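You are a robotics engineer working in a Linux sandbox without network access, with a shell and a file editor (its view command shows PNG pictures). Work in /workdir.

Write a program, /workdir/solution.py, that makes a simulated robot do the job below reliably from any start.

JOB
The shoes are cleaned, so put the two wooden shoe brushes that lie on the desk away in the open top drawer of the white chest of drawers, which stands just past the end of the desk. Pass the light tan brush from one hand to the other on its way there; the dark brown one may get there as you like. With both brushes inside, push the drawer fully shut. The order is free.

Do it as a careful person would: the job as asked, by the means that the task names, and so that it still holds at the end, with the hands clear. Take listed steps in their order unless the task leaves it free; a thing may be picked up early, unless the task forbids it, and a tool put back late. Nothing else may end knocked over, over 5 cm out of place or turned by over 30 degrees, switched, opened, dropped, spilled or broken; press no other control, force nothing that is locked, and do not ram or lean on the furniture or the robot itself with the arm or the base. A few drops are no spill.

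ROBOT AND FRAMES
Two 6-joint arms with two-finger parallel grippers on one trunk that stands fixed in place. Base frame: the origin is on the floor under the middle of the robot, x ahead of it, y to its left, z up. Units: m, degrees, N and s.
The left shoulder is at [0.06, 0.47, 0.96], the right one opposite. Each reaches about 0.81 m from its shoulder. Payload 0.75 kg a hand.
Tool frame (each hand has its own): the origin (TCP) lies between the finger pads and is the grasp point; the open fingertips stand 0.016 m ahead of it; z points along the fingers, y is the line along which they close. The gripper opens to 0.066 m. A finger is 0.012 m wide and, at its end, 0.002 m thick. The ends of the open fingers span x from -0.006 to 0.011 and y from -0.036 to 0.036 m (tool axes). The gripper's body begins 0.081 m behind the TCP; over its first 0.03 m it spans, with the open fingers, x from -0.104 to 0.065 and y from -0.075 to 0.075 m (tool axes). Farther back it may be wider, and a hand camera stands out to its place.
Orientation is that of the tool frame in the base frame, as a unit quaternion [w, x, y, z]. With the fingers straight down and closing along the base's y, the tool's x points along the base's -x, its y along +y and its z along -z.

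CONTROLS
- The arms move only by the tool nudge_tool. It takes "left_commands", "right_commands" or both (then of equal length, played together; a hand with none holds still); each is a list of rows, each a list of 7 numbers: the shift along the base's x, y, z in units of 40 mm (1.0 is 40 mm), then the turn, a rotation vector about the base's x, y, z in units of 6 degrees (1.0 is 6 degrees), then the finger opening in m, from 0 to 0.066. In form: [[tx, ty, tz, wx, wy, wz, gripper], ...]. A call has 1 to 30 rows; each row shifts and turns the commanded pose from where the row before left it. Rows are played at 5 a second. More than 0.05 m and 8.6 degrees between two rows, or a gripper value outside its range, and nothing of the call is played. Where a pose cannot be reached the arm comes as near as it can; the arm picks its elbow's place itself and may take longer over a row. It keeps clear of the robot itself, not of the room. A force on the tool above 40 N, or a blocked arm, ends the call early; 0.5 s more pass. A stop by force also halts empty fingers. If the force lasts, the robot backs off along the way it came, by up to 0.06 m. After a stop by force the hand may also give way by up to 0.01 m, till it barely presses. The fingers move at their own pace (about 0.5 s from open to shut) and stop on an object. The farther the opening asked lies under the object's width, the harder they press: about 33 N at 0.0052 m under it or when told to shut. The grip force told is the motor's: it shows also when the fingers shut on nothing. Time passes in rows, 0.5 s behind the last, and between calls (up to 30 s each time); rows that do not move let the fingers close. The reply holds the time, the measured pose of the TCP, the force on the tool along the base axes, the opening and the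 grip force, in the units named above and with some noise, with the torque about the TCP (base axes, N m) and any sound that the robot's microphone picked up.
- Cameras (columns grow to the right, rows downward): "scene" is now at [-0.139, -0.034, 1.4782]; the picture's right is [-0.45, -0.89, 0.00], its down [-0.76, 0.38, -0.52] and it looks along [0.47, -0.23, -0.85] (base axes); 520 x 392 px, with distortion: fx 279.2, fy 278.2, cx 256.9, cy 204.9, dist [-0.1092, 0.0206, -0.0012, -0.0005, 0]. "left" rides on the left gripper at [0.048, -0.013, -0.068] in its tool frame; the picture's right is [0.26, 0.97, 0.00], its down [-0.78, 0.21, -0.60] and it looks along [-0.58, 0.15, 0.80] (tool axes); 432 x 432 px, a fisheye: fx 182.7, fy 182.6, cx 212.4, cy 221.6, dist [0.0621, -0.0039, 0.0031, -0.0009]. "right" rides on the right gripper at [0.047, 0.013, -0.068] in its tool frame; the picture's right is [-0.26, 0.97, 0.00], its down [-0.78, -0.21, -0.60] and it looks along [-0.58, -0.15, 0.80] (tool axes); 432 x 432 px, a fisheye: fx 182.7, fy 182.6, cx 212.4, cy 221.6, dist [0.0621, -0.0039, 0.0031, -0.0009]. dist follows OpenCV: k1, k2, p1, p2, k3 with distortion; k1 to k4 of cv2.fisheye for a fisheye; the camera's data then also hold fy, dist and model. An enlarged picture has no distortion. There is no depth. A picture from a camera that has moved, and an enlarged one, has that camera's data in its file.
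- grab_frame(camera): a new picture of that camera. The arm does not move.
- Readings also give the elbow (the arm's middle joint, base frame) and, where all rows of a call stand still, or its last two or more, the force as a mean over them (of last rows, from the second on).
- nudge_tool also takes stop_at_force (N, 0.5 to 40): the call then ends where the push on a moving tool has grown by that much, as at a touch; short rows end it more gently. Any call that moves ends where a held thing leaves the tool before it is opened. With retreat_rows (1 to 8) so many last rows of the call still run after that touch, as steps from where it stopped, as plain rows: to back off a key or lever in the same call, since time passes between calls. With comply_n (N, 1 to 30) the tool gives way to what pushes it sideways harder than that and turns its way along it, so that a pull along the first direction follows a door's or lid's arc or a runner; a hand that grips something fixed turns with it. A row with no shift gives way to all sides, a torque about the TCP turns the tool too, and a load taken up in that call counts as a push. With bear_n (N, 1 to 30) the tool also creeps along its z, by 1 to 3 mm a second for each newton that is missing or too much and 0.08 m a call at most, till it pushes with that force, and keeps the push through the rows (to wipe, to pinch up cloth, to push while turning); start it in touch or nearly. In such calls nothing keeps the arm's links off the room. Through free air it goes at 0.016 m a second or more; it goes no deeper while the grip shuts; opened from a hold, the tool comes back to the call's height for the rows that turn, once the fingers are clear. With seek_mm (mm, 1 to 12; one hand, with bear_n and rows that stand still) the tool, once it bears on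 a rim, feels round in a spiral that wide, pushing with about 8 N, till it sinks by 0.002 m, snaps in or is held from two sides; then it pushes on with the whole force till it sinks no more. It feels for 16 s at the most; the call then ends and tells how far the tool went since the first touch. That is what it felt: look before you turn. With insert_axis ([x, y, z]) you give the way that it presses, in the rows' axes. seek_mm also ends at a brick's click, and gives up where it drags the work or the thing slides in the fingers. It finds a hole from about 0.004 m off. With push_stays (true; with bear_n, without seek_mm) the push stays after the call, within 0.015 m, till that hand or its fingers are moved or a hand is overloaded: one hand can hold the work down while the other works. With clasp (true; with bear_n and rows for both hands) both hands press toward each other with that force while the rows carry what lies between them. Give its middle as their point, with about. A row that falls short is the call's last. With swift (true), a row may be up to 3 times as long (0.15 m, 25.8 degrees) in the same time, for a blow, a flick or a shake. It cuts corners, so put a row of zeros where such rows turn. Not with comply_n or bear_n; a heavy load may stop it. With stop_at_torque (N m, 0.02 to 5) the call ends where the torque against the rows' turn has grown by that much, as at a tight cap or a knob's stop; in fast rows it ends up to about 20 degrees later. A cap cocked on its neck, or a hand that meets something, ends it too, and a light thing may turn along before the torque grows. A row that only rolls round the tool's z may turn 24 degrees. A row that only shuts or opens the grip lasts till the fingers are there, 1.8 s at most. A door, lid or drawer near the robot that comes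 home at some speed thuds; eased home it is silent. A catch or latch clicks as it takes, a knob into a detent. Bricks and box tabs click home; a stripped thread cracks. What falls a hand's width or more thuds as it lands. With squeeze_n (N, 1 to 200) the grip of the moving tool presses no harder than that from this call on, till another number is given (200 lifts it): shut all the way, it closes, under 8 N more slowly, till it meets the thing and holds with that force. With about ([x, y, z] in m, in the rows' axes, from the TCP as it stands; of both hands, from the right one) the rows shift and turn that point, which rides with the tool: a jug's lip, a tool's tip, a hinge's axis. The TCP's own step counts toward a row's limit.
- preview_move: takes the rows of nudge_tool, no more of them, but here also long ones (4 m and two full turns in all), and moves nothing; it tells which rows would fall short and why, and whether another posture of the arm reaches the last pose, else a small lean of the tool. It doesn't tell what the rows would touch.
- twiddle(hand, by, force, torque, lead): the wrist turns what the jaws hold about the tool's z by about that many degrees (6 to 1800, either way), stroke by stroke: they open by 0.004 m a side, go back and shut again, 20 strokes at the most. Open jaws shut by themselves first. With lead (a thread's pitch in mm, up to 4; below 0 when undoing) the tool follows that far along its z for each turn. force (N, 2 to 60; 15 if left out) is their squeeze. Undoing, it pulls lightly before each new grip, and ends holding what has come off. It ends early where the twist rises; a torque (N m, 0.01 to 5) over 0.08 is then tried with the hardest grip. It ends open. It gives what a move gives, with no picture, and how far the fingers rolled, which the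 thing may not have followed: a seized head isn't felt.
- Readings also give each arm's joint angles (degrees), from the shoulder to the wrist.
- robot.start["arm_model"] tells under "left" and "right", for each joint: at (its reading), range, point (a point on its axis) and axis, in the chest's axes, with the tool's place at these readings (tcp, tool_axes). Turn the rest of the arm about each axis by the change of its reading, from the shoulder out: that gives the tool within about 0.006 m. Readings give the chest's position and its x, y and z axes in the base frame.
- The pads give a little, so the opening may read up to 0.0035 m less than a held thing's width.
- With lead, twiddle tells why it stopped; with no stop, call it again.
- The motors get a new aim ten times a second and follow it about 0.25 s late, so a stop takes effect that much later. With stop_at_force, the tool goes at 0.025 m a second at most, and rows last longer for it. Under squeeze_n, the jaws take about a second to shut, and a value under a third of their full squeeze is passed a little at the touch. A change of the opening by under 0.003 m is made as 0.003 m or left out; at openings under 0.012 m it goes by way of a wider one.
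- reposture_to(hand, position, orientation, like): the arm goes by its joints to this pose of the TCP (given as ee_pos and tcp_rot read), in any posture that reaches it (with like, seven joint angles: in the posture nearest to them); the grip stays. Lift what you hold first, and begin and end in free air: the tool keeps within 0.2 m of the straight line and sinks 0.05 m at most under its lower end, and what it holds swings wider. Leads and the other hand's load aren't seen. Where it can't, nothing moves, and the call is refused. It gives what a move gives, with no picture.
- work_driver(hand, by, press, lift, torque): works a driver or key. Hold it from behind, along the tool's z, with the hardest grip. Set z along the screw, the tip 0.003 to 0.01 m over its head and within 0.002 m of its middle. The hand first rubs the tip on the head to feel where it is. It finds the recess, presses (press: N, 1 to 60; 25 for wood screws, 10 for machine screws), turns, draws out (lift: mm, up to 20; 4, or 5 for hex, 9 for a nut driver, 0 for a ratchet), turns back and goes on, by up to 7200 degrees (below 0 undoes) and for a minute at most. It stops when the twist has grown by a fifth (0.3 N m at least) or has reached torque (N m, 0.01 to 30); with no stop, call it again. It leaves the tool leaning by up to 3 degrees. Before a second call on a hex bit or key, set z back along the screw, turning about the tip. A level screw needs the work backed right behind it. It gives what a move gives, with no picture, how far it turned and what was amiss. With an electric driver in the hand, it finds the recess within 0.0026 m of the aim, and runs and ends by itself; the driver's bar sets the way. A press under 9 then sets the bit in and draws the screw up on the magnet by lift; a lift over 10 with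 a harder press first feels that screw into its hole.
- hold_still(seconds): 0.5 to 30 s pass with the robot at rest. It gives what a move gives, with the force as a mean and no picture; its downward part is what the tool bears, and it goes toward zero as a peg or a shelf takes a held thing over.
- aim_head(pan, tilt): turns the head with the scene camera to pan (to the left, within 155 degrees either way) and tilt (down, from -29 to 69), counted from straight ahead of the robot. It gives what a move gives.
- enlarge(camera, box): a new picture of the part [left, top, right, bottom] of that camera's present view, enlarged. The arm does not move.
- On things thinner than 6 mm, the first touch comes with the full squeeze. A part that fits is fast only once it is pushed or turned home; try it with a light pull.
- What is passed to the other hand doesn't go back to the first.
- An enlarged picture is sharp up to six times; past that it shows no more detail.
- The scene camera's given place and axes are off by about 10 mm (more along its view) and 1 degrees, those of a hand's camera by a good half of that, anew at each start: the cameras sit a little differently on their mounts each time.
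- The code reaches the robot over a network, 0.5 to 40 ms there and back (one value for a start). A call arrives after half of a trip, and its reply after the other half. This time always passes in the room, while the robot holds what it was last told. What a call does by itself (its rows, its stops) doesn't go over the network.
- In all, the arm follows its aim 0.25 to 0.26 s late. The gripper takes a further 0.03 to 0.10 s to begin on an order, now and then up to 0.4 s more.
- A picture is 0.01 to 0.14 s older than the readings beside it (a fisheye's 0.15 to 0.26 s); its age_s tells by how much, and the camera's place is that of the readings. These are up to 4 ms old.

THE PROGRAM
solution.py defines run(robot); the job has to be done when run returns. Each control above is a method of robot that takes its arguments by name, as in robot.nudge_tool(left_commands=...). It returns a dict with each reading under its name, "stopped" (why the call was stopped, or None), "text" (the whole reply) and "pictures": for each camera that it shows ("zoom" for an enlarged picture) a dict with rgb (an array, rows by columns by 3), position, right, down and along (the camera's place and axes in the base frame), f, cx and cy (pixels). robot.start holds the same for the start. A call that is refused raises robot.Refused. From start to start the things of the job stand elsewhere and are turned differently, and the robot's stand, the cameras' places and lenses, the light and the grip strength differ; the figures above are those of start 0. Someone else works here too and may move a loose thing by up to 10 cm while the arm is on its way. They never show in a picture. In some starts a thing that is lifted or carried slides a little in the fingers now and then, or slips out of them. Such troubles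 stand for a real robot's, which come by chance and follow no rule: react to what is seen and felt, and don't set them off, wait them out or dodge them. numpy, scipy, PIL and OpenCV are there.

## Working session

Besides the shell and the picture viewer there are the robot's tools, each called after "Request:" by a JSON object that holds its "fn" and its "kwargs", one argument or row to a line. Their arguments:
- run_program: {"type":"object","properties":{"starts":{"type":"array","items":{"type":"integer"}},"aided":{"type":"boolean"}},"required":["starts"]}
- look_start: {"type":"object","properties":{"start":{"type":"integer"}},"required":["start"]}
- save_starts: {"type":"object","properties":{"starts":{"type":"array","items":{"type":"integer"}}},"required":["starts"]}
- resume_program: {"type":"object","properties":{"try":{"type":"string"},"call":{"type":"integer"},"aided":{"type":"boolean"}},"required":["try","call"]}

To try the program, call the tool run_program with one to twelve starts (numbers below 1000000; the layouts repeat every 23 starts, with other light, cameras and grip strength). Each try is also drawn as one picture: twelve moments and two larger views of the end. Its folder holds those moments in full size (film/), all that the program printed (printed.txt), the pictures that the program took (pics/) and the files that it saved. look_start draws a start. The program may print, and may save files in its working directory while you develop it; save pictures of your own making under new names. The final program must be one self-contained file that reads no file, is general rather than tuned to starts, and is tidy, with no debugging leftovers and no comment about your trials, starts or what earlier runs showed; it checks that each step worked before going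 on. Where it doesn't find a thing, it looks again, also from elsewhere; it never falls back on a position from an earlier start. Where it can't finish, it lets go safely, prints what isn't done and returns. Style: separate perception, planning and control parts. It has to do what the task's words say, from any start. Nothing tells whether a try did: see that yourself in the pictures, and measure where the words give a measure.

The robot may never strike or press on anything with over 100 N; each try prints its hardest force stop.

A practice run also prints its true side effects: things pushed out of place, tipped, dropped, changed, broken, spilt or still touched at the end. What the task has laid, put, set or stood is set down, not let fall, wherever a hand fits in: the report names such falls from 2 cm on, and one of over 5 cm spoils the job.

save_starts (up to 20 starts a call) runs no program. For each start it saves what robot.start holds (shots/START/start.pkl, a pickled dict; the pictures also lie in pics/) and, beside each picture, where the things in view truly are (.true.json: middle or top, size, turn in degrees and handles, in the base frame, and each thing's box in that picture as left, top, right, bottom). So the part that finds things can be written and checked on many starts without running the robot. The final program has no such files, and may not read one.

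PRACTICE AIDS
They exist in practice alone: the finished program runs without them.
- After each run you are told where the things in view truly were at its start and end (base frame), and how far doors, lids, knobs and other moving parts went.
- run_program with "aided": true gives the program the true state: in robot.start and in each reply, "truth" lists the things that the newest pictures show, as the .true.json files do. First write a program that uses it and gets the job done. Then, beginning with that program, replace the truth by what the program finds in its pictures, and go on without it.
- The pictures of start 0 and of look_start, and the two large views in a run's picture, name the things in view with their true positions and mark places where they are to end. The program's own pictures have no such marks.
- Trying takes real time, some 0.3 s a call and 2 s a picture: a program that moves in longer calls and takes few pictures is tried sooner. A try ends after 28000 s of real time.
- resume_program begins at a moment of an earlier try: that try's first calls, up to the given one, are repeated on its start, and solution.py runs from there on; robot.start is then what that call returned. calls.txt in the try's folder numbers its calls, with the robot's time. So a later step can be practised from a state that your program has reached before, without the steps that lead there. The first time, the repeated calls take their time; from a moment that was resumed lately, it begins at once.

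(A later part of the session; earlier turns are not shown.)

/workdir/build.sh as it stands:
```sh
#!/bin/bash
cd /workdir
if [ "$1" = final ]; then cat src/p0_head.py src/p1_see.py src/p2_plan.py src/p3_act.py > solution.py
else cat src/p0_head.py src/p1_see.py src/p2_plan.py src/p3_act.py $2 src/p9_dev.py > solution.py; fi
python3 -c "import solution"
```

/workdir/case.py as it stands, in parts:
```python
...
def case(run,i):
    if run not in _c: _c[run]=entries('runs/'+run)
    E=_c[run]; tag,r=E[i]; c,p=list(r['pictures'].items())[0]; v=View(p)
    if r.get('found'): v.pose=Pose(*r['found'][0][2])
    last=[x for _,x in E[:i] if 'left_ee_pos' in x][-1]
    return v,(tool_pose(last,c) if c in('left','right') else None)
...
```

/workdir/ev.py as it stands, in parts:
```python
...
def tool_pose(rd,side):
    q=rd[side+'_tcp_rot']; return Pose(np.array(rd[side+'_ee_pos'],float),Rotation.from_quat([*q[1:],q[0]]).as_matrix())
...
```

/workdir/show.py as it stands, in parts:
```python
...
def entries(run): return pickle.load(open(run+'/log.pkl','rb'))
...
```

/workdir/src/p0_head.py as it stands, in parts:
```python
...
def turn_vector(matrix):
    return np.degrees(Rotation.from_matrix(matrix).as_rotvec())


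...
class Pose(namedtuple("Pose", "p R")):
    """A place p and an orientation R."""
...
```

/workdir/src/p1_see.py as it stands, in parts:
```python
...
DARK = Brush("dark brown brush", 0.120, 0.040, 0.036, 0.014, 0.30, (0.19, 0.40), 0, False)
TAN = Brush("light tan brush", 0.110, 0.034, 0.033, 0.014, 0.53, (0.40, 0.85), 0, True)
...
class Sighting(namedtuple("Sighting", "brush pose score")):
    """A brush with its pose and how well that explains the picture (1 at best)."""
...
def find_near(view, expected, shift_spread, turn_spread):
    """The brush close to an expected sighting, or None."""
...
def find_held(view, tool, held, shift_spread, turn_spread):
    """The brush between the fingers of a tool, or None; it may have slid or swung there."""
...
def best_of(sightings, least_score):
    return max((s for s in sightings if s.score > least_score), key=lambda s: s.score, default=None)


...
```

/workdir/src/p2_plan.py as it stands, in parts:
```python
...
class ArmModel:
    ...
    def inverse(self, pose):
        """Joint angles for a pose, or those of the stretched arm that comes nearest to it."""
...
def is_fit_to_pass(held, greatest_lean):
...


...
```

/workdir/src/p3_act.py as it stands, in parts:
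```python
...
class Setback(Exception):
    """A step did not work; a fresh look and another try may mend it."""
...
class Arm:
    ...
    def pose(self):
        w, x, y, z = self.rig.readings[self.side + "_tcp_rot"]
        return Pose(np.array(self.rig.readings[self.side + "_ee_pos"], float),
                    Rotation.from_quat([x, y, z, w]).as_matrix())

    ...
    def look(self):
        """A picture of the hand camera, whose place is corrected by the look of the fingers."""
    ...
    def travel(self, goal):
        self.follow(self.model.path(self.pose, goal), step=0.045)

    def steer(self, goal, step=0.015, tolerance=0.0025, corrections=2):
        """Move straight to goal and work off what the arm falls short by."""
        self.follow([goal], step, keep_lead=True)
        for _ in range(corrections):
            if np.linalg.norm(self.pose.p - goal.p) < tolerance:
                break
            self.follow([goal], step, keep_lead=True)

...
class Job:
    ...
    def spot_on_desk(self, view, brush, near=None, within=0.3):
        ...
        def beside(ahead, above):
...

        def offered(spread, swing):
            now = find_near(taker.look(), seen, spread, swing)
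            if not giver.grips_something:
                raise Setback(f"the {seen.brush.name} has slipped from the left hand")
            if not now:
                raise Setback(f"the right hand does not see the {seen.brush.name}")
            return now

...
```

```bash
cd /workdir && cat src/p2_plan.py
```

```text
# =============================================================================
# Planning
# =============================================================================
OPEN = 0.066
CARRY_Z = 0.93
GRIP_HEIGHT = 0.023  # of the TCP over the underside of a brush
END_GRIP = 0.022  # from a brush's end to the fingers that hold it there
HANDOVER = Pose(np.array([0.40, -0.10, 0.92]), turn(UP * -60))
FINGERTIPS = np.array([(x, y, 0.016) for x in (-0.003, 0.008) for y in (-0.032, 0.032)])
HAND_BODY = np.array([(0.035, -0.075, -0.081), (0.035, 0.075, -0.081), (0.062, -0.03, -0.062),
                      (0.062, 0.03, -0.062), (-0.112, 0.0, -0.095)])


class ArmModel:
    """Kinematics of one arm: shoulder yaw and pitch, elbow, and a roll-pitch-roll wrist."""

    UPPER, FORE, WRIST, CRANK = 0.3059, 0.3, 0.1997, 11.31
    LOW = np.array([-170, -100, 14, -115, 12, -165])
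    HIGH = np.array([170, 69, 170, 115, 123, 165])

    def __init__(self, side):
        self.shoulder = np.array([0.06, 0.47 if side == "left" else -0.47, 0.96])
        self.home = Pose(self.shoulder + [0.30, 0.05 if side == "left" else 0.0, 0.09], hand(0))

    def forward(self, q):
        upper = turn(UP * q[0]) @ turn(Y * (q[1] + self.CRANK))
        fore = turn(UP * q[0]) @ turn(Y * (q[1] + q[2]))
        tool = fore @ turn(UP * q[3]) @ turn(Y * q[4]) @ turn(UP * q[5])
        return Pose(self.shoulder + (upper * self.UPPER + fore * self.FORE + tool * self.WRIST) @ UP, tool)

    def inverse(self, pose):
        """Joint angles for a pose, or those of the stretched arm that comes nearest to it."""
        wrist = pose.p - pose.R[:, 2] * self.WRIST - self.shoulder
        cosine = (wrist @ wrist - self.UPPER**2 - self.FORE**2) / (2 * self.UPPER * self.FORE)
        bend = np.arccos(np.clip(cosine, -1, 1))
        pitch = (np.arctan2(np.hypot(*wrist[:2]), wrist[2])
                 - np.arctan2(self.FORE * np.sin(bend), self.UPPER + self.FORE * np.cos(bend)))
        yaw, pitch, bend = heading_of(wrist), np.degrees(pitch), np.degrees(bend)
        rest = (turn(UP * yaw) @ turn(Y * (pitch + bend))).T @ pose.R
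        return np.array([yaw, pitch - self.CRANK, bend + self.CRANK, heading_of(rest[:, 2]),
                         np.degrees(np.arccos(np.clip(rest[2, 2], -1, 1))),
                         np.degrees(np.arctan2(rest[2, 1], -rest[2, 0]))])

    def reaches(self, pose, spare):
        """Whether the arm reaches the pose, and also so much farther."""
        angles = (self.inverse(pose.shifted(self.outward(pose.p) * extra)) for extra in (spare, 0))
        return all((q > self.LOW).all() and (q < self.HIGH).all() for q in angles)

    def outward(self, point):
        return unit((point - self.shoulder) * FLAT)

    def drawn_in(self, pose):
        """The pose, moved towards the shoulder as far as the arm's length asks."""
        for _ in range(60):
            if self.inverse(pose)[2] > 34:
                break
            pose = pose.shifted(-0.005 * self.outward(pose.p))
        return pose

    def path(self, start, goal):
        """Poses along an even motion of the joints, kept from sagging between its ends."""
        q0, q1 = self.inverse(start), self.inverse(goal)
        shares = np.linspace(0, 1, 3 + int(np.abs(q1 - q0).max() / 4))[1:-1]
        poses = [self.forward(q0 + (q1 - q0) * share) for share in shares]
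        lowest = min(start.p[2], goal.p[2])
        return [pose.at_height(max(pose.p[2], lowest)) for pose in poses] + [goal]


def survey_pose(model, point):
    """A pose from which the hand camera looks down on a point of the desk."""
    outward = model.outward(point)
    for lean in (15, 22, 30):
        pose = Pose(point - 0.06 * outward, hand(heading_of(outward), lean)).at_height(CARRY_Z)
        if model.reaches(pose, 0.012):
            break
    return model.drawn_in(pose)


# ---- grips ------------------------------------------------------------------

class Grip(namedtuple("Grip", "lean roll skew offset carries")):
    """How the hand stands to a brush that faces its way.

    offset runs from the brush's middle, and carries tells that the grip is square enough for that.
    """

    @property
    def opening(self):
        return OPEN if abs(self.roll) <= 10 else 0.06

    def pose(self, seen):
        axes = hand(seen.heading + self.skew, self.lean, self.roll)
        height = max(GRIP_HEIGHT, 0.001 - (FINGERTIPS @ axes[2]).min())
        across = along(seen.heading + 90)
        aside = (height - 0.02) * (axes[:, 2] @ across) / axes[2, 2]
        return Pose(seen.pose.p + along(seen.heading) * self.offset + across * aside
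                    + UP * (height - seen.brush.height / 2), axes)

    def hover(self, model, seen):
        return model.drawn_in(self.pose(seen).shifted(UP * 0.07))

    def is_possible(self, model, seen, spare):
        pose = self.pose(seen)
        return (model.reaches(pose, spare) and model.reaches(pose.shifted(UP * 0.035), spare - 0.004)
                and pose.apply(HAND_BODY)[:, 2].min() > seen.pose.p[2] - 0.006)


def both_ways(seen):
    return seen, seen.facing(-seen.pose.R[:, 0])


def square_grip(model, seen, spare, to_pass):
    """The best grip for carrying that leaves so much reach to spare, or None.

    A grip is returned behind the sighting of the brush as it faces the hand's way.
    """
    end = END_GRIP - seen.brush.length / 2
    stances = ([(lean, end, abs(lean - 40)) for lean in range(15, 50, 5)] if to_pass else
               [(lean, 0.0 if lean <= 10 else -0.015 if lean <= 20 else -0.03, lean) for lean in range(0, 50, 5)])
    options = []
    for facing, (lean, offset, cost), roll, skew in itertools.product(both_ways(seen), stances, *[(0, 5, -5)] * 2):
        grip = Grip(lean, roll, skew, offset, True)
        if grip.is_possible(model, facing, spare):
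            q = model.inverse(grip.pose(facing))
            cost += 3 * abs(roll) + 2 * abs(skew) + 0.1 * abs(q[5]) + 0.8 * max(0, 52 - q[2]) + 2 * max(0, 22 - q[4])
            options.append((cost, facing, grip))
    return min(options, key=lambda option: option[0])[1:] if options else None


def turned(pose, centre, angle):
    return Pose(centre + turn(UP * angle) @ (pose.p - centre), turn(UP * angle) @ pose.R)


def turning_path(model, seen, pose):
    """Poses that lift a gripped brush a little and turn it on the spot to point away from the arm."""
    whole = wrap(heading_of(model.outward(seen.pose.p)) - seen.heading)
    path = []
    for angle in np.sign(whole) * np.arange(0, min(abs(whole), 76), 5):
        step = turned(pose, seen.pose.p, angle).shifted(UP * 0.012)
        if not model.reaches(step, 0.002):
            break
        path.append(step)
    return path


def turning_grip(model, seen, spare):
    """A slanted grip that serves to turn a brush which lies across the arm's farthest reach."""
    slants = itertools.product(range(-45, 46, 5), range(-20, 21, 5), range(20, 51, 5))
    for roll, skew, lean in sorted(slants, key=lambda s: s[0]**2 + 1.3 * s[1]**2 + 0.2 * (s[2] - 35)**2):
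        grip = Grip(lean, roll, skew, 0.025 - seen.brush.length / 2, False)
        for facing in both_ways(seen):
            if grip.is_possible(model, facing, spare) and len(turning_path(model, facing, grip.pose(facing))) > 5:
                return facing, grip
    return None


def taking_pose(seen, held):
    """Where the second hand takes the free end of a brush, leaning away from the first one."""
    offset = np.array([seen.brush.length / 2 - END_GRIP, 0, GRIP_HEIGHT - seen.brush.height / 2])
    return seen.pose @ Pose(offset, hand(0, np.clip(level_lean(held) - 50, -35, -10)))


# ---- a brush in the hand ----------------------------------------------------

def squarely_held(tool, seen):
    """The brush in the tool frame once the fingers have closed on it and lined it up."""
    local = tool.inverse() @ seen.pose
    lean = level_lean(seen._replace(pose=local))
    return seen._replace(pose=Pose(local.p * (1, 0, 1), hand(0, lean).T))


def level_lean(held):
    """The hand's lean at which the held brush lies level."""
    forward = held.pose.R[:, 0]
    return np.degrees(np.arctan2(forward[2], -forward[0]))


def is_deep_in_fingers(held):
    return held.pose.inverse().apply(UP * 0.016)[2] < held.brush.height / 2 - 0.008


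def is_fit_to_pass(held, greatest_lean):
    return held.pose.inverse().p[0] < -0.02 and 10 < level_lean(held) < greatest_lean


def offering_pose(held):
    axes = HANDOVER.R @ hand(0, np.clip(level_lean(held), 38, 47))
    return Pose(HANDOVER.p - axes @ held.pose.p, axes)


def laying_path(held, spot, axes, lean):
    """Tool poses that lay the held brush flat with its middle at the pose spot.

    A brush that hangs aslant lands with its low end first and then swivels in the fingers.
    """
    pitch = np.clip(level_lean(held) - lean, -90, 90)
    tcp = held.pose.inverse().p
    tcp[2] = max(tcp[2], 0.02 - held.brush.height / 2)
    toe = np.array([np.sign(pitch) * held.brush.length, 0, -held.brush.height]) / 2
    return [Pose(spot.apply(toe + turn(Y * angle) @ (tcp - toe)), axes @ hand(0, lean))
            for angle in np.linspace(pitch, 0, 2 + int(abs(pitch) / 8))]


def laying_path_from(tool, held, spot, axes, lean):
    """The laying path of a brush that hangs so steeply that it touches down with the tool here."""
    heavy_end = -np.sign(held.pose.inverse().p[0])
    paths = [laying_path(held.swung(heavy_end * angle), spot, axes, lean) for angle in range(0, 90, 5)]
    path = min(paths, key=lambda poses: abs(poses[0].p[2] - tool.p[2]))
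    return [pose.shifted((tool.p - path[0].p) * FLAT) for pose in path]


# ---- the drawer -------------------------------------------------------------

class Site(namedtuple("Site", "frame axes opening")):
    """The chest as the arm has to aim at it.

    The hand truly points a few degrees off its reading, so places are taken in a level frame
    and orientations from the axes that the hand camera saw.
    """

    def pose(self, point, orientation):
        return Pose(self.frame.apply(point), self.axes @ orientation)

    def place_of(self, point):
        return self.frame.inverse().apply(point)

    def expected_from(self, tool):
        return Chest(Pose(tool.p - self.axes @ self.place_of(tool.p), self.axes), self.opening, 0)

    def corrected(self, chest, tool):
        origin = tool.p - self.frame.R @ chest.pose.inverse().apply(tool.p)
        return Site(Pose(origin, self.frame.R), chest.pose.R, chest.opening)

    @property
    def gap_y(self):
        """Midway between the chest's top and the drawer's front."""
        return (TOP_EDGE + self.opening - FRONT_THICK) / 2 - 0.002

    def lookout(self, x):
        return self.pose((x, self.gap_y, 0.95), hand(0))

    def holds(self, point):
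        x, y, _ = self.place_of(point)
        return abs(x) < BOX_HALF + 0.02 and -0.15 < y < self.opening

    def extra_pull(self):
        """How far to draw the drawer out so that the hand fits in, short of the robot's stand."""
        face_y = self.frame.apply(Y * self.opening)[1]
        return min(0.23 - self.opening, -0.61 - face_y)


def free_slot(taken):
    """The x of a place in the drawer that keeps clear of the x of the brushes in it."""
    slots = (0.21, 0.05, 0.0, 0.25, -0.05)
    return max(slots, key=lambda x: min([0.145] + [abs(x - other) for other in taken]))
```

```bash
cd /workdir && sed -n 1,330p src/p3_act.py
```

```text
# =============================================================================
# Control
# =============================================================================
LIGHT_SQUEEZE, FULL_SQUEEZE = 8, 200


class Setback(Exception):
    """A step did not work; a fresh look and another try may mend it."""


class Blocked(Setback):
    """The robot ended a move early."""


class Rig:
    """The robot and its latest readings."""

    def __init__(self, robot):
        self.robot, self.readings = robot, robot.start

    def call(self, control, **arguments):
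        try:
            reply = getattr(self.robot, control)(**arguments)
        except self.robot.Refused as refusal:
            raise Setback(f"{control} was refused: {refusal}") from None
        if "left_ee_pos" in reply:
            self.readings = reply
        return reply

    def scene_views(self, pan, tilt):
        """The head's view in a direction, and then its quarters enlarged."""
        self.call("aim_head", pan=pan, tilt=tilt)
        self.call("hold_still", seconds=0.5)
        whole = View(self.call("grab_frame", camera="scene")["pictures"]["scene"])
        yield whole
        height, width = whole.grey.shape
        for left, top in itertools.product((0, 0.4), (0.35, 0.05)):
            box = [int(v) for v in (left * width, top * height, (left + 0.6) * width - 1, (top + 0.6) * height)]
            yield View(self.call("enlarge", camera="scene", box=box)["pictures"]["zoom"])


class Arm:
    """One arm with its gripper and camera."""

    def __init__(self, rig, side):
        self.rig, self.side, self.model = rig, side, ArmModel(side)
        self.aim = self.pose  # the commanded pose, which the soft joints trail
        self.width = OPEN
        self.held = None  # the brush in the fingers, in the tool frame
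        self.picked_from = None  # where that brush lay, and the lean it was taken with
        self.finger_pictures = []
        self.mount_shift = np.zeros(3)

    @property
    def pose(self):
        w, x, y, z = self.rig.readings[self.side + "_tcp_rot"]
        return Pose(np.array(self.rig.readings[self.side + "_ee_pos"], float),
                    Rotation.from_quat([x, y, z, w]).as_matrix())

    @property
    def opening(self):
        return self.rig.readings[self.side + "_opening"]

    @property
    def grips_something(self):
        return self.width == 0 and self.opening > 0.008

    def look(self):
        """A picture of the hand camera, whose place is corrected by the look of the fingers."""
        self.rig.call("hold_still", seconds=0.5)
        view = View(self.rig.call("grab_frame", camera=self.side)["pictures"][self.side])
        if self.opening > OPEN - 0.0006 and len(self.finger_pictures) < 3:
            self.finger_pictures.append(view.grey)
            mount = self.pose.inverse() @ view.pose
            self.mount_shift = mount_error(view, mount, np.max(self.finger_pictures, axis=0))
        view.pose = view.pose.shifted(self.pose.R @ self.mount_shift)
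        return view

    def follow(self, poses, step=0.035, keep_lead=False, **options):
        """Move through poses. keep_lead aims beyond them by as much as the arm now trails."""
        if keep_lead:
            lead = np.clip(self.aim.p - self.pose.p, -0.018, 0.018)
            twist = turn(np.clip(turn_vector(self.aim.R @ self.pose.R.T), -5, 5))
            poses = [Pose(pose.p + lead, twist @ pose.R) for pose in poses]
        rows = []
        for a, b in zip([self.aim] + poses, poses):
            shift, swing = b.p - a.p, turn_vector(b.R @ a.R.T)
            count = int(max(np.linalg.norm(shift) / step, np.linalg.norm(swing) / 8)) + 1
            rows += [[*(shift / count / 0.04), *(swing / count / 6), self.width]] * count
        for first in range(0, len(rows), 30):
            commands = {self.side + "_commands": np.array(rows[first:first + 30]).tolist()}
            stopped = self.rig.call("nudge_tool", **commands, **options)["stopped"]
            if stopped:
                self.aim = self.pose
                raise Blocked(stopped)
        self.aim = poses[-1]

    def travel(self, goal):
        self.follow(self.model.path(self.pose, goal), step=0.045)

    def steer(self, goal, step=0.015, tolerance=0.0025, corrections=2):
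        """Move straight to goal and work off what the arm falls short by."""
        self.follow([goal], step, keep_lead=True)
        for _ in range(corrections):
            if np.linalg.norm(self.pose.p - goal.p) < tolerance:
                break
            self.follow([goal], step, keep_lead=True)

    def feel_towards(self, goal, step):
        """Move slowly to goal; tell whether something stands in the way.

        The joints' friction can pass for a touch, so only a stop without headway counts.
        """
        for _ in range(8):
            before = self.pose.p
            try:
                self.follow([goal], step, stop_at_force=14)
                return False
            except Blocked:
                if (self.pose.p - before) @ unit(goal.p - before) < 0.002:
                    break
        return True

    def rise(self, z=CARRY_Z):
        """Go up as straight as the arm's length allows."""
        start = self.pose
        if start.p[2] < z - 0.02:
            heights = np.linspace(start.p[2], z, 2 + int((z - start.p[2]) / 0.025))[1:]
            self.follow([self.model.drawn_in(start.at_height(height)) for height in heights], step=0.03)

    def park(self):
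        self.rise()
        if np.linalg.norm(self.pose.p - self.model.home.p) > 0.03:
            self.travel(self.model.home)

    def fingers(self, width):
        self.width = width
        self.follow([self.aim, self.aim], squeeze_n=FULL_SQUEEZE)
        for _ in range(3):
            closing = self.rig.readings[self.side + "_grasp_force"] < 5
            if not (closing if width == 0 else abs(self.opening - width) > 0.004):
                break
            self.follow([self.aim])

    def release(self):
        self.held = None
        self.fingers(OPEN)

    def check_hold(self):
        """Make sure that the brush is still in the fingers, and see how it sits there."""
        view = self.look()
        if not self.grips_something:
            raise Setback(f"the {self.held.brush.name} has slipped from the {self.side} hand")
        self.held = find_held(view, self.pose, self.held) or self.held
        return view

    def lay_down(self, spot, axes, lean):
        """Set the held brush down at spot, let go of it and rise."""
        path = laying_path(self.held, spot, axes, lean)
        self.steer(self.model.drawn_in(path[0].at_height(self.pose.p[2])), tolerance=0.004)
        self.follow([path[0].at_height(spot.p[2] + self.held.brush.length)], step=0.018)
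        if self.feel_towards(path[0].shifted(UP * 0.016), 0.005):
            path = laying_path_from(self.pose, self.held, spot, axes, lean)
        else:
            self.steer(path[0].shifted(UP * 0.012), tolerance=0.004, corrections=1)
        swivels = path[0].p[2] > path[-1].p[2] + 0.025
        try:
            self.follow(path, 0.008, keep_lead=True, squeeze_n=LIGHT_SQUEEZE if swivels else FULL_SQUEEZE)
            if self.pose.p[2] > path[-1].p[2] + 0.004:
                self.follow([self.pose.shifted(UP * -0.004)], keep_lead=True)
        except Blocked:
            if self.grips_something and self.pose.p[2] > path[-1].p[2] + 0.025:
                self.fingers(0)
                raise
        self.release()
        self.rise(0.95)


def has_moved(before, now, distance):
    return np.linalg.norm(now.pose.p - before.pose.p) > distance or abs(wrap(now.heading - before.heading)) > 12


def on_desk(point):
    return 0.25 < point[0] < 1.05 and abs(point[1]) < 0.95


class Job:
    """The steps of the job, each of which checks its own outcome."""

    def __init__(self, robot):
        self.rig = Rig(robot)
        self.left, self.right = Arm(self.rig, "left"), Arm(self.rig, "right")
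        self.site = None
        self.last_seen = {}  # brush name -> place on the desk
        self.stowed = {}  # brush name -> x in the drawer
        self.handled = set()  # names of the brushes that may have tumbled
        self.passed = False
        self.shut = False

    # ---- finding things ----

    def locate_chest(self):
        for pan, tilt in ((-62, 45), (-80, 50), (-45, 45)):
            view = next(self.rig.scene_views(pan, tilt))
            beside_robot = Chest(Pose(np.array([0.1, -0.9, 0.0]), np.eye(3)), 0.2, 0)
            chest = find_chest(view, beside_robot, (0.22, 0.2, 0.12), 0.65)
            if chest:
                axes = turn(UP * heading_of(chest.pose.R[:, 0]))
                self.site = Site(Pose(chest.pose.apply(UP * FRONT_TOP) * FLAT, axes), axes, chest.opening)
                return
        raise Setback("the chest of drawers was not found")

    def sight_chest(self, view, reach, least_quality):
        """Correct the chest's place by a view of the right hand; tell whether it showed."""
        chest = find_chest(view, self.site.expected_from(self.right.pose), reach, least_quality)
        if chest:
            self.site = self.site.corrected(chest, self.right.pose)
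        return chest is not None

    def measure_drawer(self, reach):
        for x in (0.22, 0.17, 0.27):
            self.right.travel(self.site.lookout(x))
            if self.sight_chest(self.right.look(), reach, 0.7):
                return
        raise Setback("the drawer does not show where it was expected")

    def spot_on_desk(self, view, brush, near=None, within=0.3):
        def plausible(point):
            return on_desk(point) and (near is None or np.linalg.norm((point - near) * FLAT) < within)

        seen = find_lying(view, brush._replace(roll=0), DESK_Z, plausible, brush.name in self.handled)
        if seen:
            self.last_seen[brush.name] = seen.pose.p
        return seen

    def search_desk(self, brush):
        """Look over the desk with the head, and then with the hands."""
        self.right.park()
        self.left.park()
        for pan, tilt in ((0, 42), (30, 45), (-30, 45)):
            for view in self.rig.scene_views(pan, tilt):
                if self.spot_on_desk(view, brush):
                    return
        for arm in (self.left, self.right):
            for heading in (-25, 5, 35):
                outward = along(heading if arm is self.right else -heading)
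                arm.travel(survey_pose(arm.model, arm.model.shoulder + 0.6 * outward).shifted(UP * 0.06))
                if self.spot_on_desk(arm.look(), brush):
                    return
            arm.park()
        raise Setback(f"the {brush.name} is not to be seen on the desk")

    def spot_in_drawer(self, brush, lookouts):
        """Look for a brush in the drawer and note where it lies."""
        for x in lookouts:
            self.right.travel(self.site.lookout(x))
            seen = find_lying(self.right.look(), brush, BOX_FLOOR, self.site.holds, True)
            if seen and seen.pose.p[2] < BOX_FLOOR + 0.06:
                self.stowed[brush.name] = self.site.place_of(seen.pose.p)[0]
                return True
        return False

    # ---- the drawer ----

    def make_room(self):
        """Draw the drawer out a little more, so that the hand passes freely in front of the top."""
        self.measure_drawer((0.06, 0.06, 0.025))
        pull = self.site.extra_pull()
        if pull < 0.008:
            return
        arm = self.right
        pinch = self.site.pose((0.26, self.site.opening - FRONT_THICK / 2, FRONT_TOP - 0.005), hand(0))
        arm.travel(pinch.shifted(UP * 0.08))
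        arm.steer(pinch.shifted(UP * 0.035), tolerance=0.005, corrections=1)
        arm.steer(pinch, tolerance=0.004, corrections=1)
        arm.fingers(0)
        if not 0.012 < arm.opening < 0.036:
            raise Setback("the fingers missed the drawer's front")
        start = arm.pose
        arm.steer(start.shifted(self.site.frame.R @ Y * pull), step=0.008, tolerance=0.004, corrections=1)
        self.site = self.site._replace(opening=self.site.opening + (arm.pose.p - start.p) @ self.site.frame.R @ Y)
        arm.fingers(OPEN)
        arm.rise()
        self.measure_drawer((0.02, 0.03, 0.02))

    def shut_drawer(self):
        """Push the front with the fingertips until it goes no farther."""
        arm, tips, pushing = self.right, 0.013, hand(-90, 45)

        def front_at(opening, z=0.79):
            return self.site.pose((0.29, opening + tips, z), pushing)

        arm.travel(front_at(self.site.opening + 0.045, CARRY_Z))
        self.sight_chest(arm.look(), (0.025, 0.04, 0.01), 0.6)
        arm.fingers(0)
        arm.follow([front_at(self.site.opening + 0.045)])
        arm.steer(front_at(self.site.opening + 0.02), tolerance=0.005, corrections=1)
        arm.steer(front_at(0.03), corrections=0)
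        arm.feel_towards(front_at(-0.06), 0.0025)
        left_open = self.site.place_of(arm.pose.p)[1] - tips
        print('shut at', round(left_open, 4))
        arm.follow([front_at(left_open + 0.05), front_at(left_open + 0.09, CARRY_Z)])
        arm.fingers(OPEN)
        if left_open > 0.018:
            self.site = self.site._replace(opening=left_open)
            raise Setback("the drawer stopped short")
        self.shut = True

    # ---- picking up ----

    def survey(self, brush):
        """Find the brush on the desk with the camera of the hand that is to take it."""
        for _ in range(2):
            if brush.name not in self.last_seen:
                self.search_desk(brush)
            place = self.last_seen.pop(brush.name)
            on_the_left = np.linalg.norm((place - self.right.model.shoulder) * FLAT) > 0.8
            left_first = not self.passed if brush is TAN else on_the_left
            arm, other = (self.left, self.right) if left_first else (self.right, self.left)
            other.park()
            arm.travel(survey_pose(arm.model, place))
            seen = self.spot_on_desk(arm.look(), brush, place)
            if seen:
                return arm, seen
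        raise Setback(f"the hand camera does not show the {brush.name}")

    def look_again(self, arm, seen):
        now = self.spot_on_desk(arm.look(), seen.brush, seen.pose.p, 0.2)
        if not now:
```

```bash
cd /workdir && sed -n 331,900p src/p3_act.py; cat src/p9_dev.py
```

```text
            raise Setback(f"the {seen.brush.name} is no longer where it was")
        return now.facing(seen.pose.R[:, 0])

    def hover(self, arm, seen):
        """Choose a grip and bring the hand over the brush, till the view from there bears it out."""
        grip = None
        for spare in (0.018, 0.018, 0.02, 0.022, 0.025):
            if grip and grip.is_possible(arm.model, seen, 0.005):
                arm.steer(grip.hover(arm.model, seen), corrections=1)
            else:
                plan = square_grip(arm.model, seen, spare, arm is self.left) or turning_grip(arm.model, seen, spare)
                if not plan:
                    raise Setback(f"the {seen.brush.name} lies out of reach")
                seen, grip = plan
                print('plan', seen.brush.name[:4], seen.pose.p.round(3), round(seen.heading), seen.brush.roll, grip[:3], grip[4])
                arm.rise()
                arm.travel(grip.hover(arm.model, seen))
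            before, seen = seen, self.look_again(arm, seen)
            if grip.is_possible(arm.model, seen, 0.005) and not has_moved(before, seen, 0.02):
                return seen, grip
        raise Setback(f"no grip on the {seen.brush.name} holds good")

    def straddle(self, arm, seen, grip):
        """Bring the open fingers down round the brush, steering by the hand camera."""
        def aside(sighting):
            across = along(sighting.heading + 90)
            return across * ((grip.pose(sighting).p - arm.pose.p) @ across)

        for _ in range(4):
            arm.steer(grip.pose(seen).shifted(UP * 0.038))
            before, seen = seen, self.look_again(arm, seen)
            if has_moved(before, seen, 0.025):
                raise Setback(f"the {seen.brush.name} has been moved")
            if np.linalg.norm(aside(seen)) < 0.003:
                break
        if grip.opening < OPEN:
            arm.fingers(grip.opening)
        arm.steer(grip.pose(seen), step=0.01, corrections=2 if grip.carries else 1)
        now = find_near(arm.look(), seen, 0.005, 3) or seen
        if has_moved(seen, now, 0.02) or arm.pose.p[2] > grip.pose(now).p[2] + 0.012:
            raise Setback(f"the {seen.brush.name} is not between the fingers")
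        if np.linalg.norm(aside(now)) > 0.004:
            arm.steer(arm.pose.shifted(aside(now)), corrections=1)
        return now

    def turn_on_desk(self, arm, seen, grip):
        """Turn a brush on the spot so that it can be gripped squarely."""
        arm.fingers(0)
        try:
            path = turning_path(arm.model, seen, arm.pose)
            if path and arm.grips_something:
                arm.follow(path, step=0.008)
                arm.steer(path[-1].shifted(UP * -0.011), step=0.005, corrections=1)
        finally:
            arm.fingers(grip.opening)
        arm.rise()
        arm.fingers(OPEN)

    def pick(self, brush):
        for _ in range(4):
            arm, seen = self.survey(brush)
            seen, grip = self.hover(arm, seen)
            seen = self.straddle(arm, seen, grip)
            self.handled.add(brush.name)
            if grip.carries:
                break
            self.turn_on_desk(arm, seen, grip)
        else:
            raise Setback(f"the {brush.name} could not be turned into reach")
        arm.fingers(0)
        if not brush.height - 0.008 < arm.opening < brush.width + 0.004:
            arm.release()
            raise Setback(f"the fingers did not close squarely on the {brush.name}")
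        arm.held = squarely_held(arm.pose, seen)
        arm.picked_from = (seen, grip.lean)
        arm.rise()
        arm.check_hold()
        if not is_deep_in_fingers(arm.held) or (arm is self.left and not is_fit_to_pass(arm.held, 68)):
            self.put_back(arm)
            raise Setback(f"the {brush.name} has slid in the fingers")

    def put_back(self, arm):
        """Set the held brush down on the desk where it was taken."""
        seen, lean = arm.picked_from
        spot = Pose(seen.pose.p, turn(UP * seen.heading))
        arm.travel(arm.model.drawn_in(laying_path(arm.held, spot, spot.R, lean)[0].at_height(CARRY_Z)))
        arm.check_hold()
        arm.lay_down(spot, spot.R, lean)

    # ---- passing and stowing ----

    def pass_to_right(self):
        giver, taker = self.left, self.right
        taker.park()
        giver.travel(offering_pose(giver.held))
        giver.check_hold()
        seen = giver.held._replace(pose=giver.pose @ giver.held.pose)

        def beside(ahead, above):
            return taking_pose(seen, giver.held).shifted(seen.pose.R @ (X * ahead + UP * above))

        def offered(spread, swing):
            now = find_near(taker.look(), seen, spread, swing)
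            if not giver.grips_something:
                raise Setback(f"the {seen.brush.name} has slipped from the left hand")
            if not now:
                raise Setback(f"the right hand does not see the {seen.brush.name}")
            return now

        if not is_fit_to_pass(giver.held, 90):
            raise Setback(f"the {seen.brush.name} hangs too steeply to be passed")
        taker.travel(beside(0.055, 0.055))
        seen = offered(0.02, 8)
        for ahead, above in ((0.02, 0.032), (0, 0)):
            for _ in range(4):
                taker.steer(beside(ahead, above), step=0.012)
                seen = offered(0.01, 6)
                error = (beside(ahead, above).p - taker.pose.p) @ seen.pose.R
                if (np.abs(error) < (0.005, 0.003, 0.004)).all():
                    break
        taker.fingers(0)
        if not seen.brush.height - 0.008 < taker.opening < seen.brush.width + 0.004:
            raise Setback(f"the right hand did not close squarely on the {seen.brush.name}")
        taker.held, taker.picked_from = squarely_held(taker.pose, seen), None
        self.passed = self.passed or seen.brush.name == TAN.name
        giver.release()
        back = giver.pose.shifted(-0.05 * along(seen.heading))
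        giver.follow([back, Pose(back.p - 0.04 * back.R[:, 2], hand(seen.heading, 30))], step=0.02)

    def stow(self, brush):
        arm = self.right
        x = free_slot(self.stowed.values())

        def laying():
            spot = Pose(self.site.frame.apply((x, self.site.gap_y, BOX_FLOOR + brush.height / 2)), self.site.frame.R)
            return spot, self.site.axes, np.clip(level_lean(arm.held), -10, 10)

        arm.travel(laying_path(arm.held, *laying())[0].at_height(0.94))
        self.sight_chest(arm.check_hold(), (0.001, 0.025, 0.002), 0.45)
        arm.lay_down(*laying())
        if not self.spot_in_drawer(brush, (x, x + 0.06, x - 0.06)):
            raise Setback(f"the {brush.name} does not show in the drawer")

    def put_away(self, brush):
        if not (self.left.held or self.right.held):
            may_have_fallen_in = brush.name not in self.last_seen and brush.name in self.handled
            if may_have_fallen_in and self.spot_in_drawer(brush, (0.22, 0.05)):
                return
            self.pick(brush)
        if self.left.held:
            self.pass_to_right()
        self.last_seen.pop(brush.name, None)
        self.stow(brush)

    # ---- the whole job ----

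    def recover(self):
        """After a setback, free the hands of all but a brush that the right one holds."""
        for arm in (self.right, self.left):
            if not (arm.held and arm.grips_something):
                arm.release()
        if self.left.held and np.linalg.norm(self.left.pose.p - self.right.pose.p) < 0.2:
            self.right.follow([self.right.pose.shifted(HANDOVER.R @ X * 0.06 + UP * 0.05)], step=0.02)
        self.right.rise()
        self.left.rise()
        if self.left.held:
            self.put_back(self.left)

    def persist(self, step, tries, *arguments):
        """Try a step until it works; tell whether it did."""
        for attempt in range(tries):
            try:
                if attempt:
                    self.recover()
                step(*arguments)
                return True
            except Setback as setback:
                print(f"Setback: {setback}")
        return False

    def let_go(self):
        """Leave the hands empty and clear."""
        self.recover()
        if self.right.held and self.right.picked_from:
            self.put_back(self.right)
        elif self.right.held:
            self.stow(self.right.held.brush)
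        self.right.park()
        self.left.park()

    def carry_out(self):
        self.persist(self.let_go, 2)
        if self.persist(self.locate_chest, 2) and self.persist(self.make_room, 3):
            for brush in (DARK, TAN):
                if not self.persist(self.put_away, 8, brush):
                    self.persist(self.let_go, 2)
            if len(self.stowed) == 2:
                self.persist(self.shut_drawer, 3)
        self.persist(self.let_go, 2)

    def undone(self):
        missing = [f"the {brush.name} is not in the drawer" for brush in (DARK, TAN) if brush.name not in self.stowed]
        if not self.passed:
            missing.append(f"the {TAN.name} was not passed from hand to hand")
        if not self.shut:
            missing.append("the drawer is not shut")
        return missing


def run(robot):
    job = Job(robot)
    job.carry_out()
    undone = job.undone()
    print("Not done: " + "; ".join(undone) + "." if undone else "Both brushes are in the drawer and it is shut.")


class _Logged:
    def __init__(self, robot):
        self._r = robot; self.start = robot.start; self.Refused = robot.Refused; self.log = [('start:', robot.start)]
    def __getattr__(self, name):
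        def f(**kw):
            import sys
            fr = sys._getframe(1); names = []
            while fr and len(names) < 9:
                names.append(fr.f_code.co_name); fr = fr.f_back
            r = getattr(self._r, name)(**kw)
            names = [n for n in names if n not in ('call', 'follow', 'persist', 'carry_out', 'run', '<module>', 'put_away')]
            e = dict(r); e['kw'] = kw
            self.log.append((name + ':' + '<'.join(names[:3]), e)); return r
        return f
_run = run
def run(robot):
    import pickle
    L = _Logged(robot)
    def spy(name):
        fn = globals()[name]
        def g(*a, **k):
            out = fn(*a, **k)
            L.log[-1][1].setdefault('found', []).append((name, None if out is None else (tuple(out.pose), tuple(out.brush) if hasattr(out, 'brush') else out.opening, out[2]), tuple(a[0].pose)))
            return out
        globals()[name] = g
    for n in ('find_lying', 'find_near', 'find_held', 'find_chest'): spy(n)
    try: _run(L)
    finally: pickle.dump(L.log, open('log.pkl', 'wb'))
```

```bash
cd /workdir && cat re_eval.py; echo ------; cat show.py; echo -----; cat case.py; ls runs | tail -30; nproc
```

```text
"""re-run the perception calls of logged runs with the present code"""
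from case import *
import sys
from multiprocessing import Pool
def one(run):
    E=entries('runs/'+run); out=[]; known={}; last=None; prev={}
    for i,(tag,r) in enumerate(E):
        if 'left_ee_pos' in r: last=r
        for fn,o,cam in r.get('found',[]):
            if fn=='find_chest' or not o: continue
            c,p=list(r['pictures'].items())[0]; v=View(p); v.pose=Pose(*cam); b=Brush(*o[1]); b=(DARK if b.name==DARK.name else TAN)._replace(roll=b.roll); P=Pose(*o[0])
            if fn=='find_lying':
                lvl=BOX_FLOOR if 'drawer' in tag else DESK_Z
                s=find_lying(v,b._replace(roll=0),lvl,lambda q:np.linalg.norm((q-P.p)[:2])<0.15,True)
            elif fn=='find_near': s=find_near(v,Sighting(b,P,1),0.005,3)
            else:
                T=tool_pose(last,c)
                if P.p[2]>0.3: P=T.inverse()@P
                if c=='left' and (o[2]<0.8): P=Pose(hand(0,40).T@np.array([0.033,0,-0.0065]),hand(0,40).T)
                s=find_held(v,T,Sighting(b,P,1),(0.006,0.003,0.006),4); s=s and s._replace(pose=T.inverse()@s.pose)
            out.append((run,i,fn,tag.split(':')[1][5:25],b.name[:4],o[2],s and s.score,s and s.brush.roll,s and np.linalg.norm(s.pose.p-P.p)*1000))
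    return out
if __name__=='__main__':
    runs=[r.split('/')[1] for a in sys.argv[1:] for r in sorted(glob.glob('runs/'+a))]
    R=sum(Pool(8).map(one,runs),[]); import collections; G=collections.defaultdict(list)
    for r in R:
        G[r[2:5]].append(r)
        if r[6] is None or r[7] or r[8]>5 or r[6]<0.65: print(*[round(x,2) if isinstance(x,float) else x for x in r])
    for k,g in sorted(G.items()): print(k,len(g),'old',np.percentile([x[5] for x in g],(0,50)).round(2),'new',np.percentile([x[6] or 0 for x in g],(0,10,50)).round(2))
------
"""python3 show.py run first last [cols scale] : pictures of a run with the fitted outlines; text log of calls"""
import sys
from ev import *
def entries(run): return pickle.load(open(run+'/log.pkl','rb'))
def text(run,a,b):
    known={}
    for i,(tag,r) in enumerate(entries(run)):
        for t in r.get('truth',[]): known[t['name'][:5]]=t
        if not a<=i<=b: continue
        s=f'{i} {tag[:52]}'
        kw=r.get('kw',{})
        side='left' if 'left_commands' in kw else 'right' if 'right_commands' in kw else None
        if side:
            T=tool_pose(r,side); rows=np.array(kw[side+'_commands'])
            s+=f" {side[0]} n{len(rows)} d{(rows[:,:3].sum(0)*40).round().astype(int)} p{(T.p*1000).round().astype(int)} o{r[side+'_opening']*1000:.1f} g{r[side+'_grasp_force']:.0f} F{np.round(r[side+'_contact_force']).astype(int)} q{np.round(r[side+'_joint angles'])[3:].astype(int)}"
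            if r['stopped']: s+=' STOP '+r['stopped'][:50]
        for fn,out,cam in r.get('found',[]):
            if out is None: s+=f' {fn}:None'
            elif fn=='find_chest': s+=f' chest {(out[0][0]*1000).round().astype(int)} o{out[1]:.3f} q{out[2]:.2f}'
            else:
                P=Pose(*out[0]); br=Brush(*out[1]); s+=f' {fn} {br.name[:4]} r{br.roll} {(P.p*1000).round().astype(int)} h{heading_of(P.R[:,0]):.0f} pitch{np.degrees(np.arcsin(P.R[2,0])):.0f} s{out[2]:.2f}'
                t=known.get('horse' if br.name[:4]=='dark' else 'crepe')
                if t and fn!='find_held': s+=f" T{(np.array(t['centre'])*1000).round().astype(int)} {t['yaw']:.0f}"
        if side or r.get('found'): print(s.replace('  ',' ').replace('[ ','[').replace('  ',' ').replace('nudge_tool:','').replace('grab_frame:',''))
def pictures(run,a,b):
    out=[]; last=None
    for i,(tag,r) in enumerate(entries(run)):
        if 'left_ee_pos' in r: last=r
        if not a<=i<=b or i==0: continue
        for c,p in r.get('pictures',{}).items():
            v=View(p); im=v.rgb[...,::-1].copy()
            for fn,o,cam in r.get('found',[]):
                v.pose=Pose(*cam)
                if o is None: continue
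                if fn=='find_chest': draw_chest(v,Chest(Pose(*o[0]),o[1],0),im)
                else:
                    P=Pose(*o[0])
                    if fn=='find_held': P=tool_pose(last,c)@P
                    draw(v,Brush(*o[1]),P,im)
            cv2.putText(im,f'{i} '+tag.split(':')[1][5:],(2,12),0,0.42,(0,255,0),1); out.append(im)
    return out
if __name__=='__main__':
    run=sys.argv[1]; run=run if run.startswith('runs') else 'runs/'+run; a,b=int(sys.argv[2]),int(sys.argv[3])
    text(run,a,b)
    if len(sys.argv)>4: mont(pictures(run,a,b),int(sys.argv[4]),'v/a.png',float(sys.argv[5]))
-----
from show import *
_c={}
def case(run,i):
    if run not in _c: _c[run]=entries('runs/'+run)
    E=_c[run]; tag,r=E[i]; c,p=list(r['pictures'].items())[0]; v=View(p)
    if r.get('found'): v.pose=Pose(*r['found'][0][2])
    last=[x for _,x in E[:i] if 'left_ee_pos' in x][-1]
    return v,(tool_pose(last,c) if c in('left','right') else None)
def prior(run,i):
    if run not in _c: _c[run]=entries('runs/'+run)
    for tag,r in _c[run][:i][::-1]:
        for fn,o,cam in r.get('found',[]):
            if o and fn in('find_lying','find_near'): return Sighting(Brush(*o[1]),Pose(*o[0]),o[2])
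007_start32
007_start7
008_start3
009_start0
009_start12
009_start14
009_start16
009_start19
009_start29
009_start32
009_start8
010_start0
011_start29
011_start3
012_start0
012_start11
012_start12
012_start13
012_start14
012_start15
012_start16
012_start19
012_start20
012_start32
013_start0
013_start1
013_start12
013_start14
013_start15
013_start20
2
```

```bash
cd /workdir && python3 - <<'EOF'
import re
p='src/p3_act.py'; s=open(p).read()
s=s.replace("""        self.held = find_held(view, self.pose, self.held) or self.held
        return view
""","""        seen = find_held(view, self.pose, self.held, (0.006, 0.003, 0.006), 4)
        if seen:
            self.held = seen._replace(pose=self.pose.inverse() @ seen.pose)
        return view
""")
s=s.replace("""        now = self.spot_on_desk(arm.look(), seen.brush, seen.pose.p, 0.2)
        if not now:
""","""        view = arm.look()
        now = self.spot_on_desk(view, seen.brush, seen.pose.p, 0.2)
        if not now or now.score < 0.8:
            now = best_of(filter(None, (now, find_near(view, seen, 0.008, 4))), 0.5)
        if not now:
""")
old=s[s.index("        def offered(spread, swing):"):s.index("                error = (beside(ahead, above).p")]
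new='''        def offered(sighting):
            if not giver.grips_something:
                raise Setback(f"the {seen.brush.name} has slipped from the left hand")
            if not sighting:
                raise Setback(f"the right hand does not see the {seen.brush.name}")
            return sighting

        if not is_fit_to_pass(giver.held, 90):
            raise Setback(f"the {seen.brush.name} hangs too steeply to be passed")
        taker.travel(beside(0.055, 0.055))
        seen = offered(find_held(taker.look(), giver.pose, giver.held, (0.02, 0.02, 0.02), 8))
        for ahead, above in ((0.02, 0.032), (0, 0)):
            for _ in range(4):
                taker.steer(beside(ahead, above), step=0.012)
                seen = offered(find_near(taker.look(), seen, 0.01, 6))
'''
s=s.replace(old,new)
open(p,'w').write(s)
p='show.py'; s=open(p).read()
s=s.replace("if fn=='find_held': P=tool_pose(last,c)@P","if fn=='find_held' and P.p[2]<0.3: P=tool_pose(last,c)@P")
open(p,'w').write(s)
EOF
./build.sh && cat > t_take.py <<'EOF'
from case import *
import time
for run in sorted(glob.glob('runs/01[123]*')):
    run=run[5:]; E=entries('runs/'+run); held=None; last=None; first=False
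    for i,(tag,r) in enumerate(E):
        if 'left_ee_pos' in r: last=r
        for fn,o,cam in r.get('found',[]):
            c=list(r['pictures'])[0]
            if fn=='find_held' and c=='left':
                first='pass_to' in tag or 'check_hold' in tag
                if o: held=Sighting(TAN._replace(roll=o[1][7]) if o[1][0]==TAN.name else DARK,Pose(*o[0]),1)
            if fn=='find_near' and 'offered' in tag and first:
                first=False
                v,_=case(run,i); G=tool_pose(last,'left'); t=time.time()
                s=find_held(v,G,held,(0.02,)*3,8)
                if o and s:
                    P=Pose(*o[0]); print(run,i,'old %.2f new %.2f'%(o[2],s.score),((s.pose.p-P.p)*1000).round(1),turn_vector(P.R.T@s.pose.R).round(),'%.2fs'%(time.time()-t))
                else: print(run,i,o and o[2],s and s.score)
EOF
python3 t_take.py
```

```text
011_start29 84 old 0.91 new 0.99 [ 0.2 -0.2 -0.8] [ 1. -1.  0.] 0.05s
011_start3 83 old 0.96 new 0.95 [ 0.2 -0.4 -1. ] [-1. -2.  0.] 0.05s
012_start11 89 old 0.95 new 0.92 [ 0.1 -0.3  0.1] [-0. -1.  0.] 0.07s
012_start12 154 old 0.95 new 0.97 [-0.1 -0.3 -0.9] [-1. -2.  0.] 0.05s
012_start13 84 old 0.95 new 0.96 [ 0. -0.  0.] [-0.  0. -0.] 0.06s
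012_start15 128 old 0.95 new 0.95 [ 0.1 -0.3 -0.7] [-0. -2.  0.] 0.06s
012_start16 93 old 0.93 new 0.98 [ 0.  -0.3 -0.9] [-0. -2.  0.] 0.05s
012_start19 118 old 0.87 new 0.99 [ 0.1 -0.1 -0.3] [ 1. -1.  0.] 0.04s
012_start32 84 old 0.94 new 0.98 [ 0.1 -0.3 -0.9] [ 0. -2.  0.] 0.05s
013_start0 97 old 0.98 new 0.99 [ 0.  -0.1 -0.1] [ 0. -1.  0.] 0.06s
013_start1 111 old 0.98 new 0.97 [ 0.  -0.  -0.1] [-0. -0. -0.] 0.04s
013_start12 193 old 0.95 new 0.96 [-0.  -0.  -0.1] [-0. -0.  0.] 0.05s
013_start14 109 old 0.97 new 0.97 [ 0. -0. -0.] [ 0. -0. -0.] 0.06s
013_start15 118 old 0.96 new 0.94 [ 0.  -0.1 -0.2] [ 0. -1.  0.] 0.06s
013_start20 139 old 0.95 new 0.94 [ 0.  -0.2 -0.2] [-0. -1.  0.] 0.06s
```

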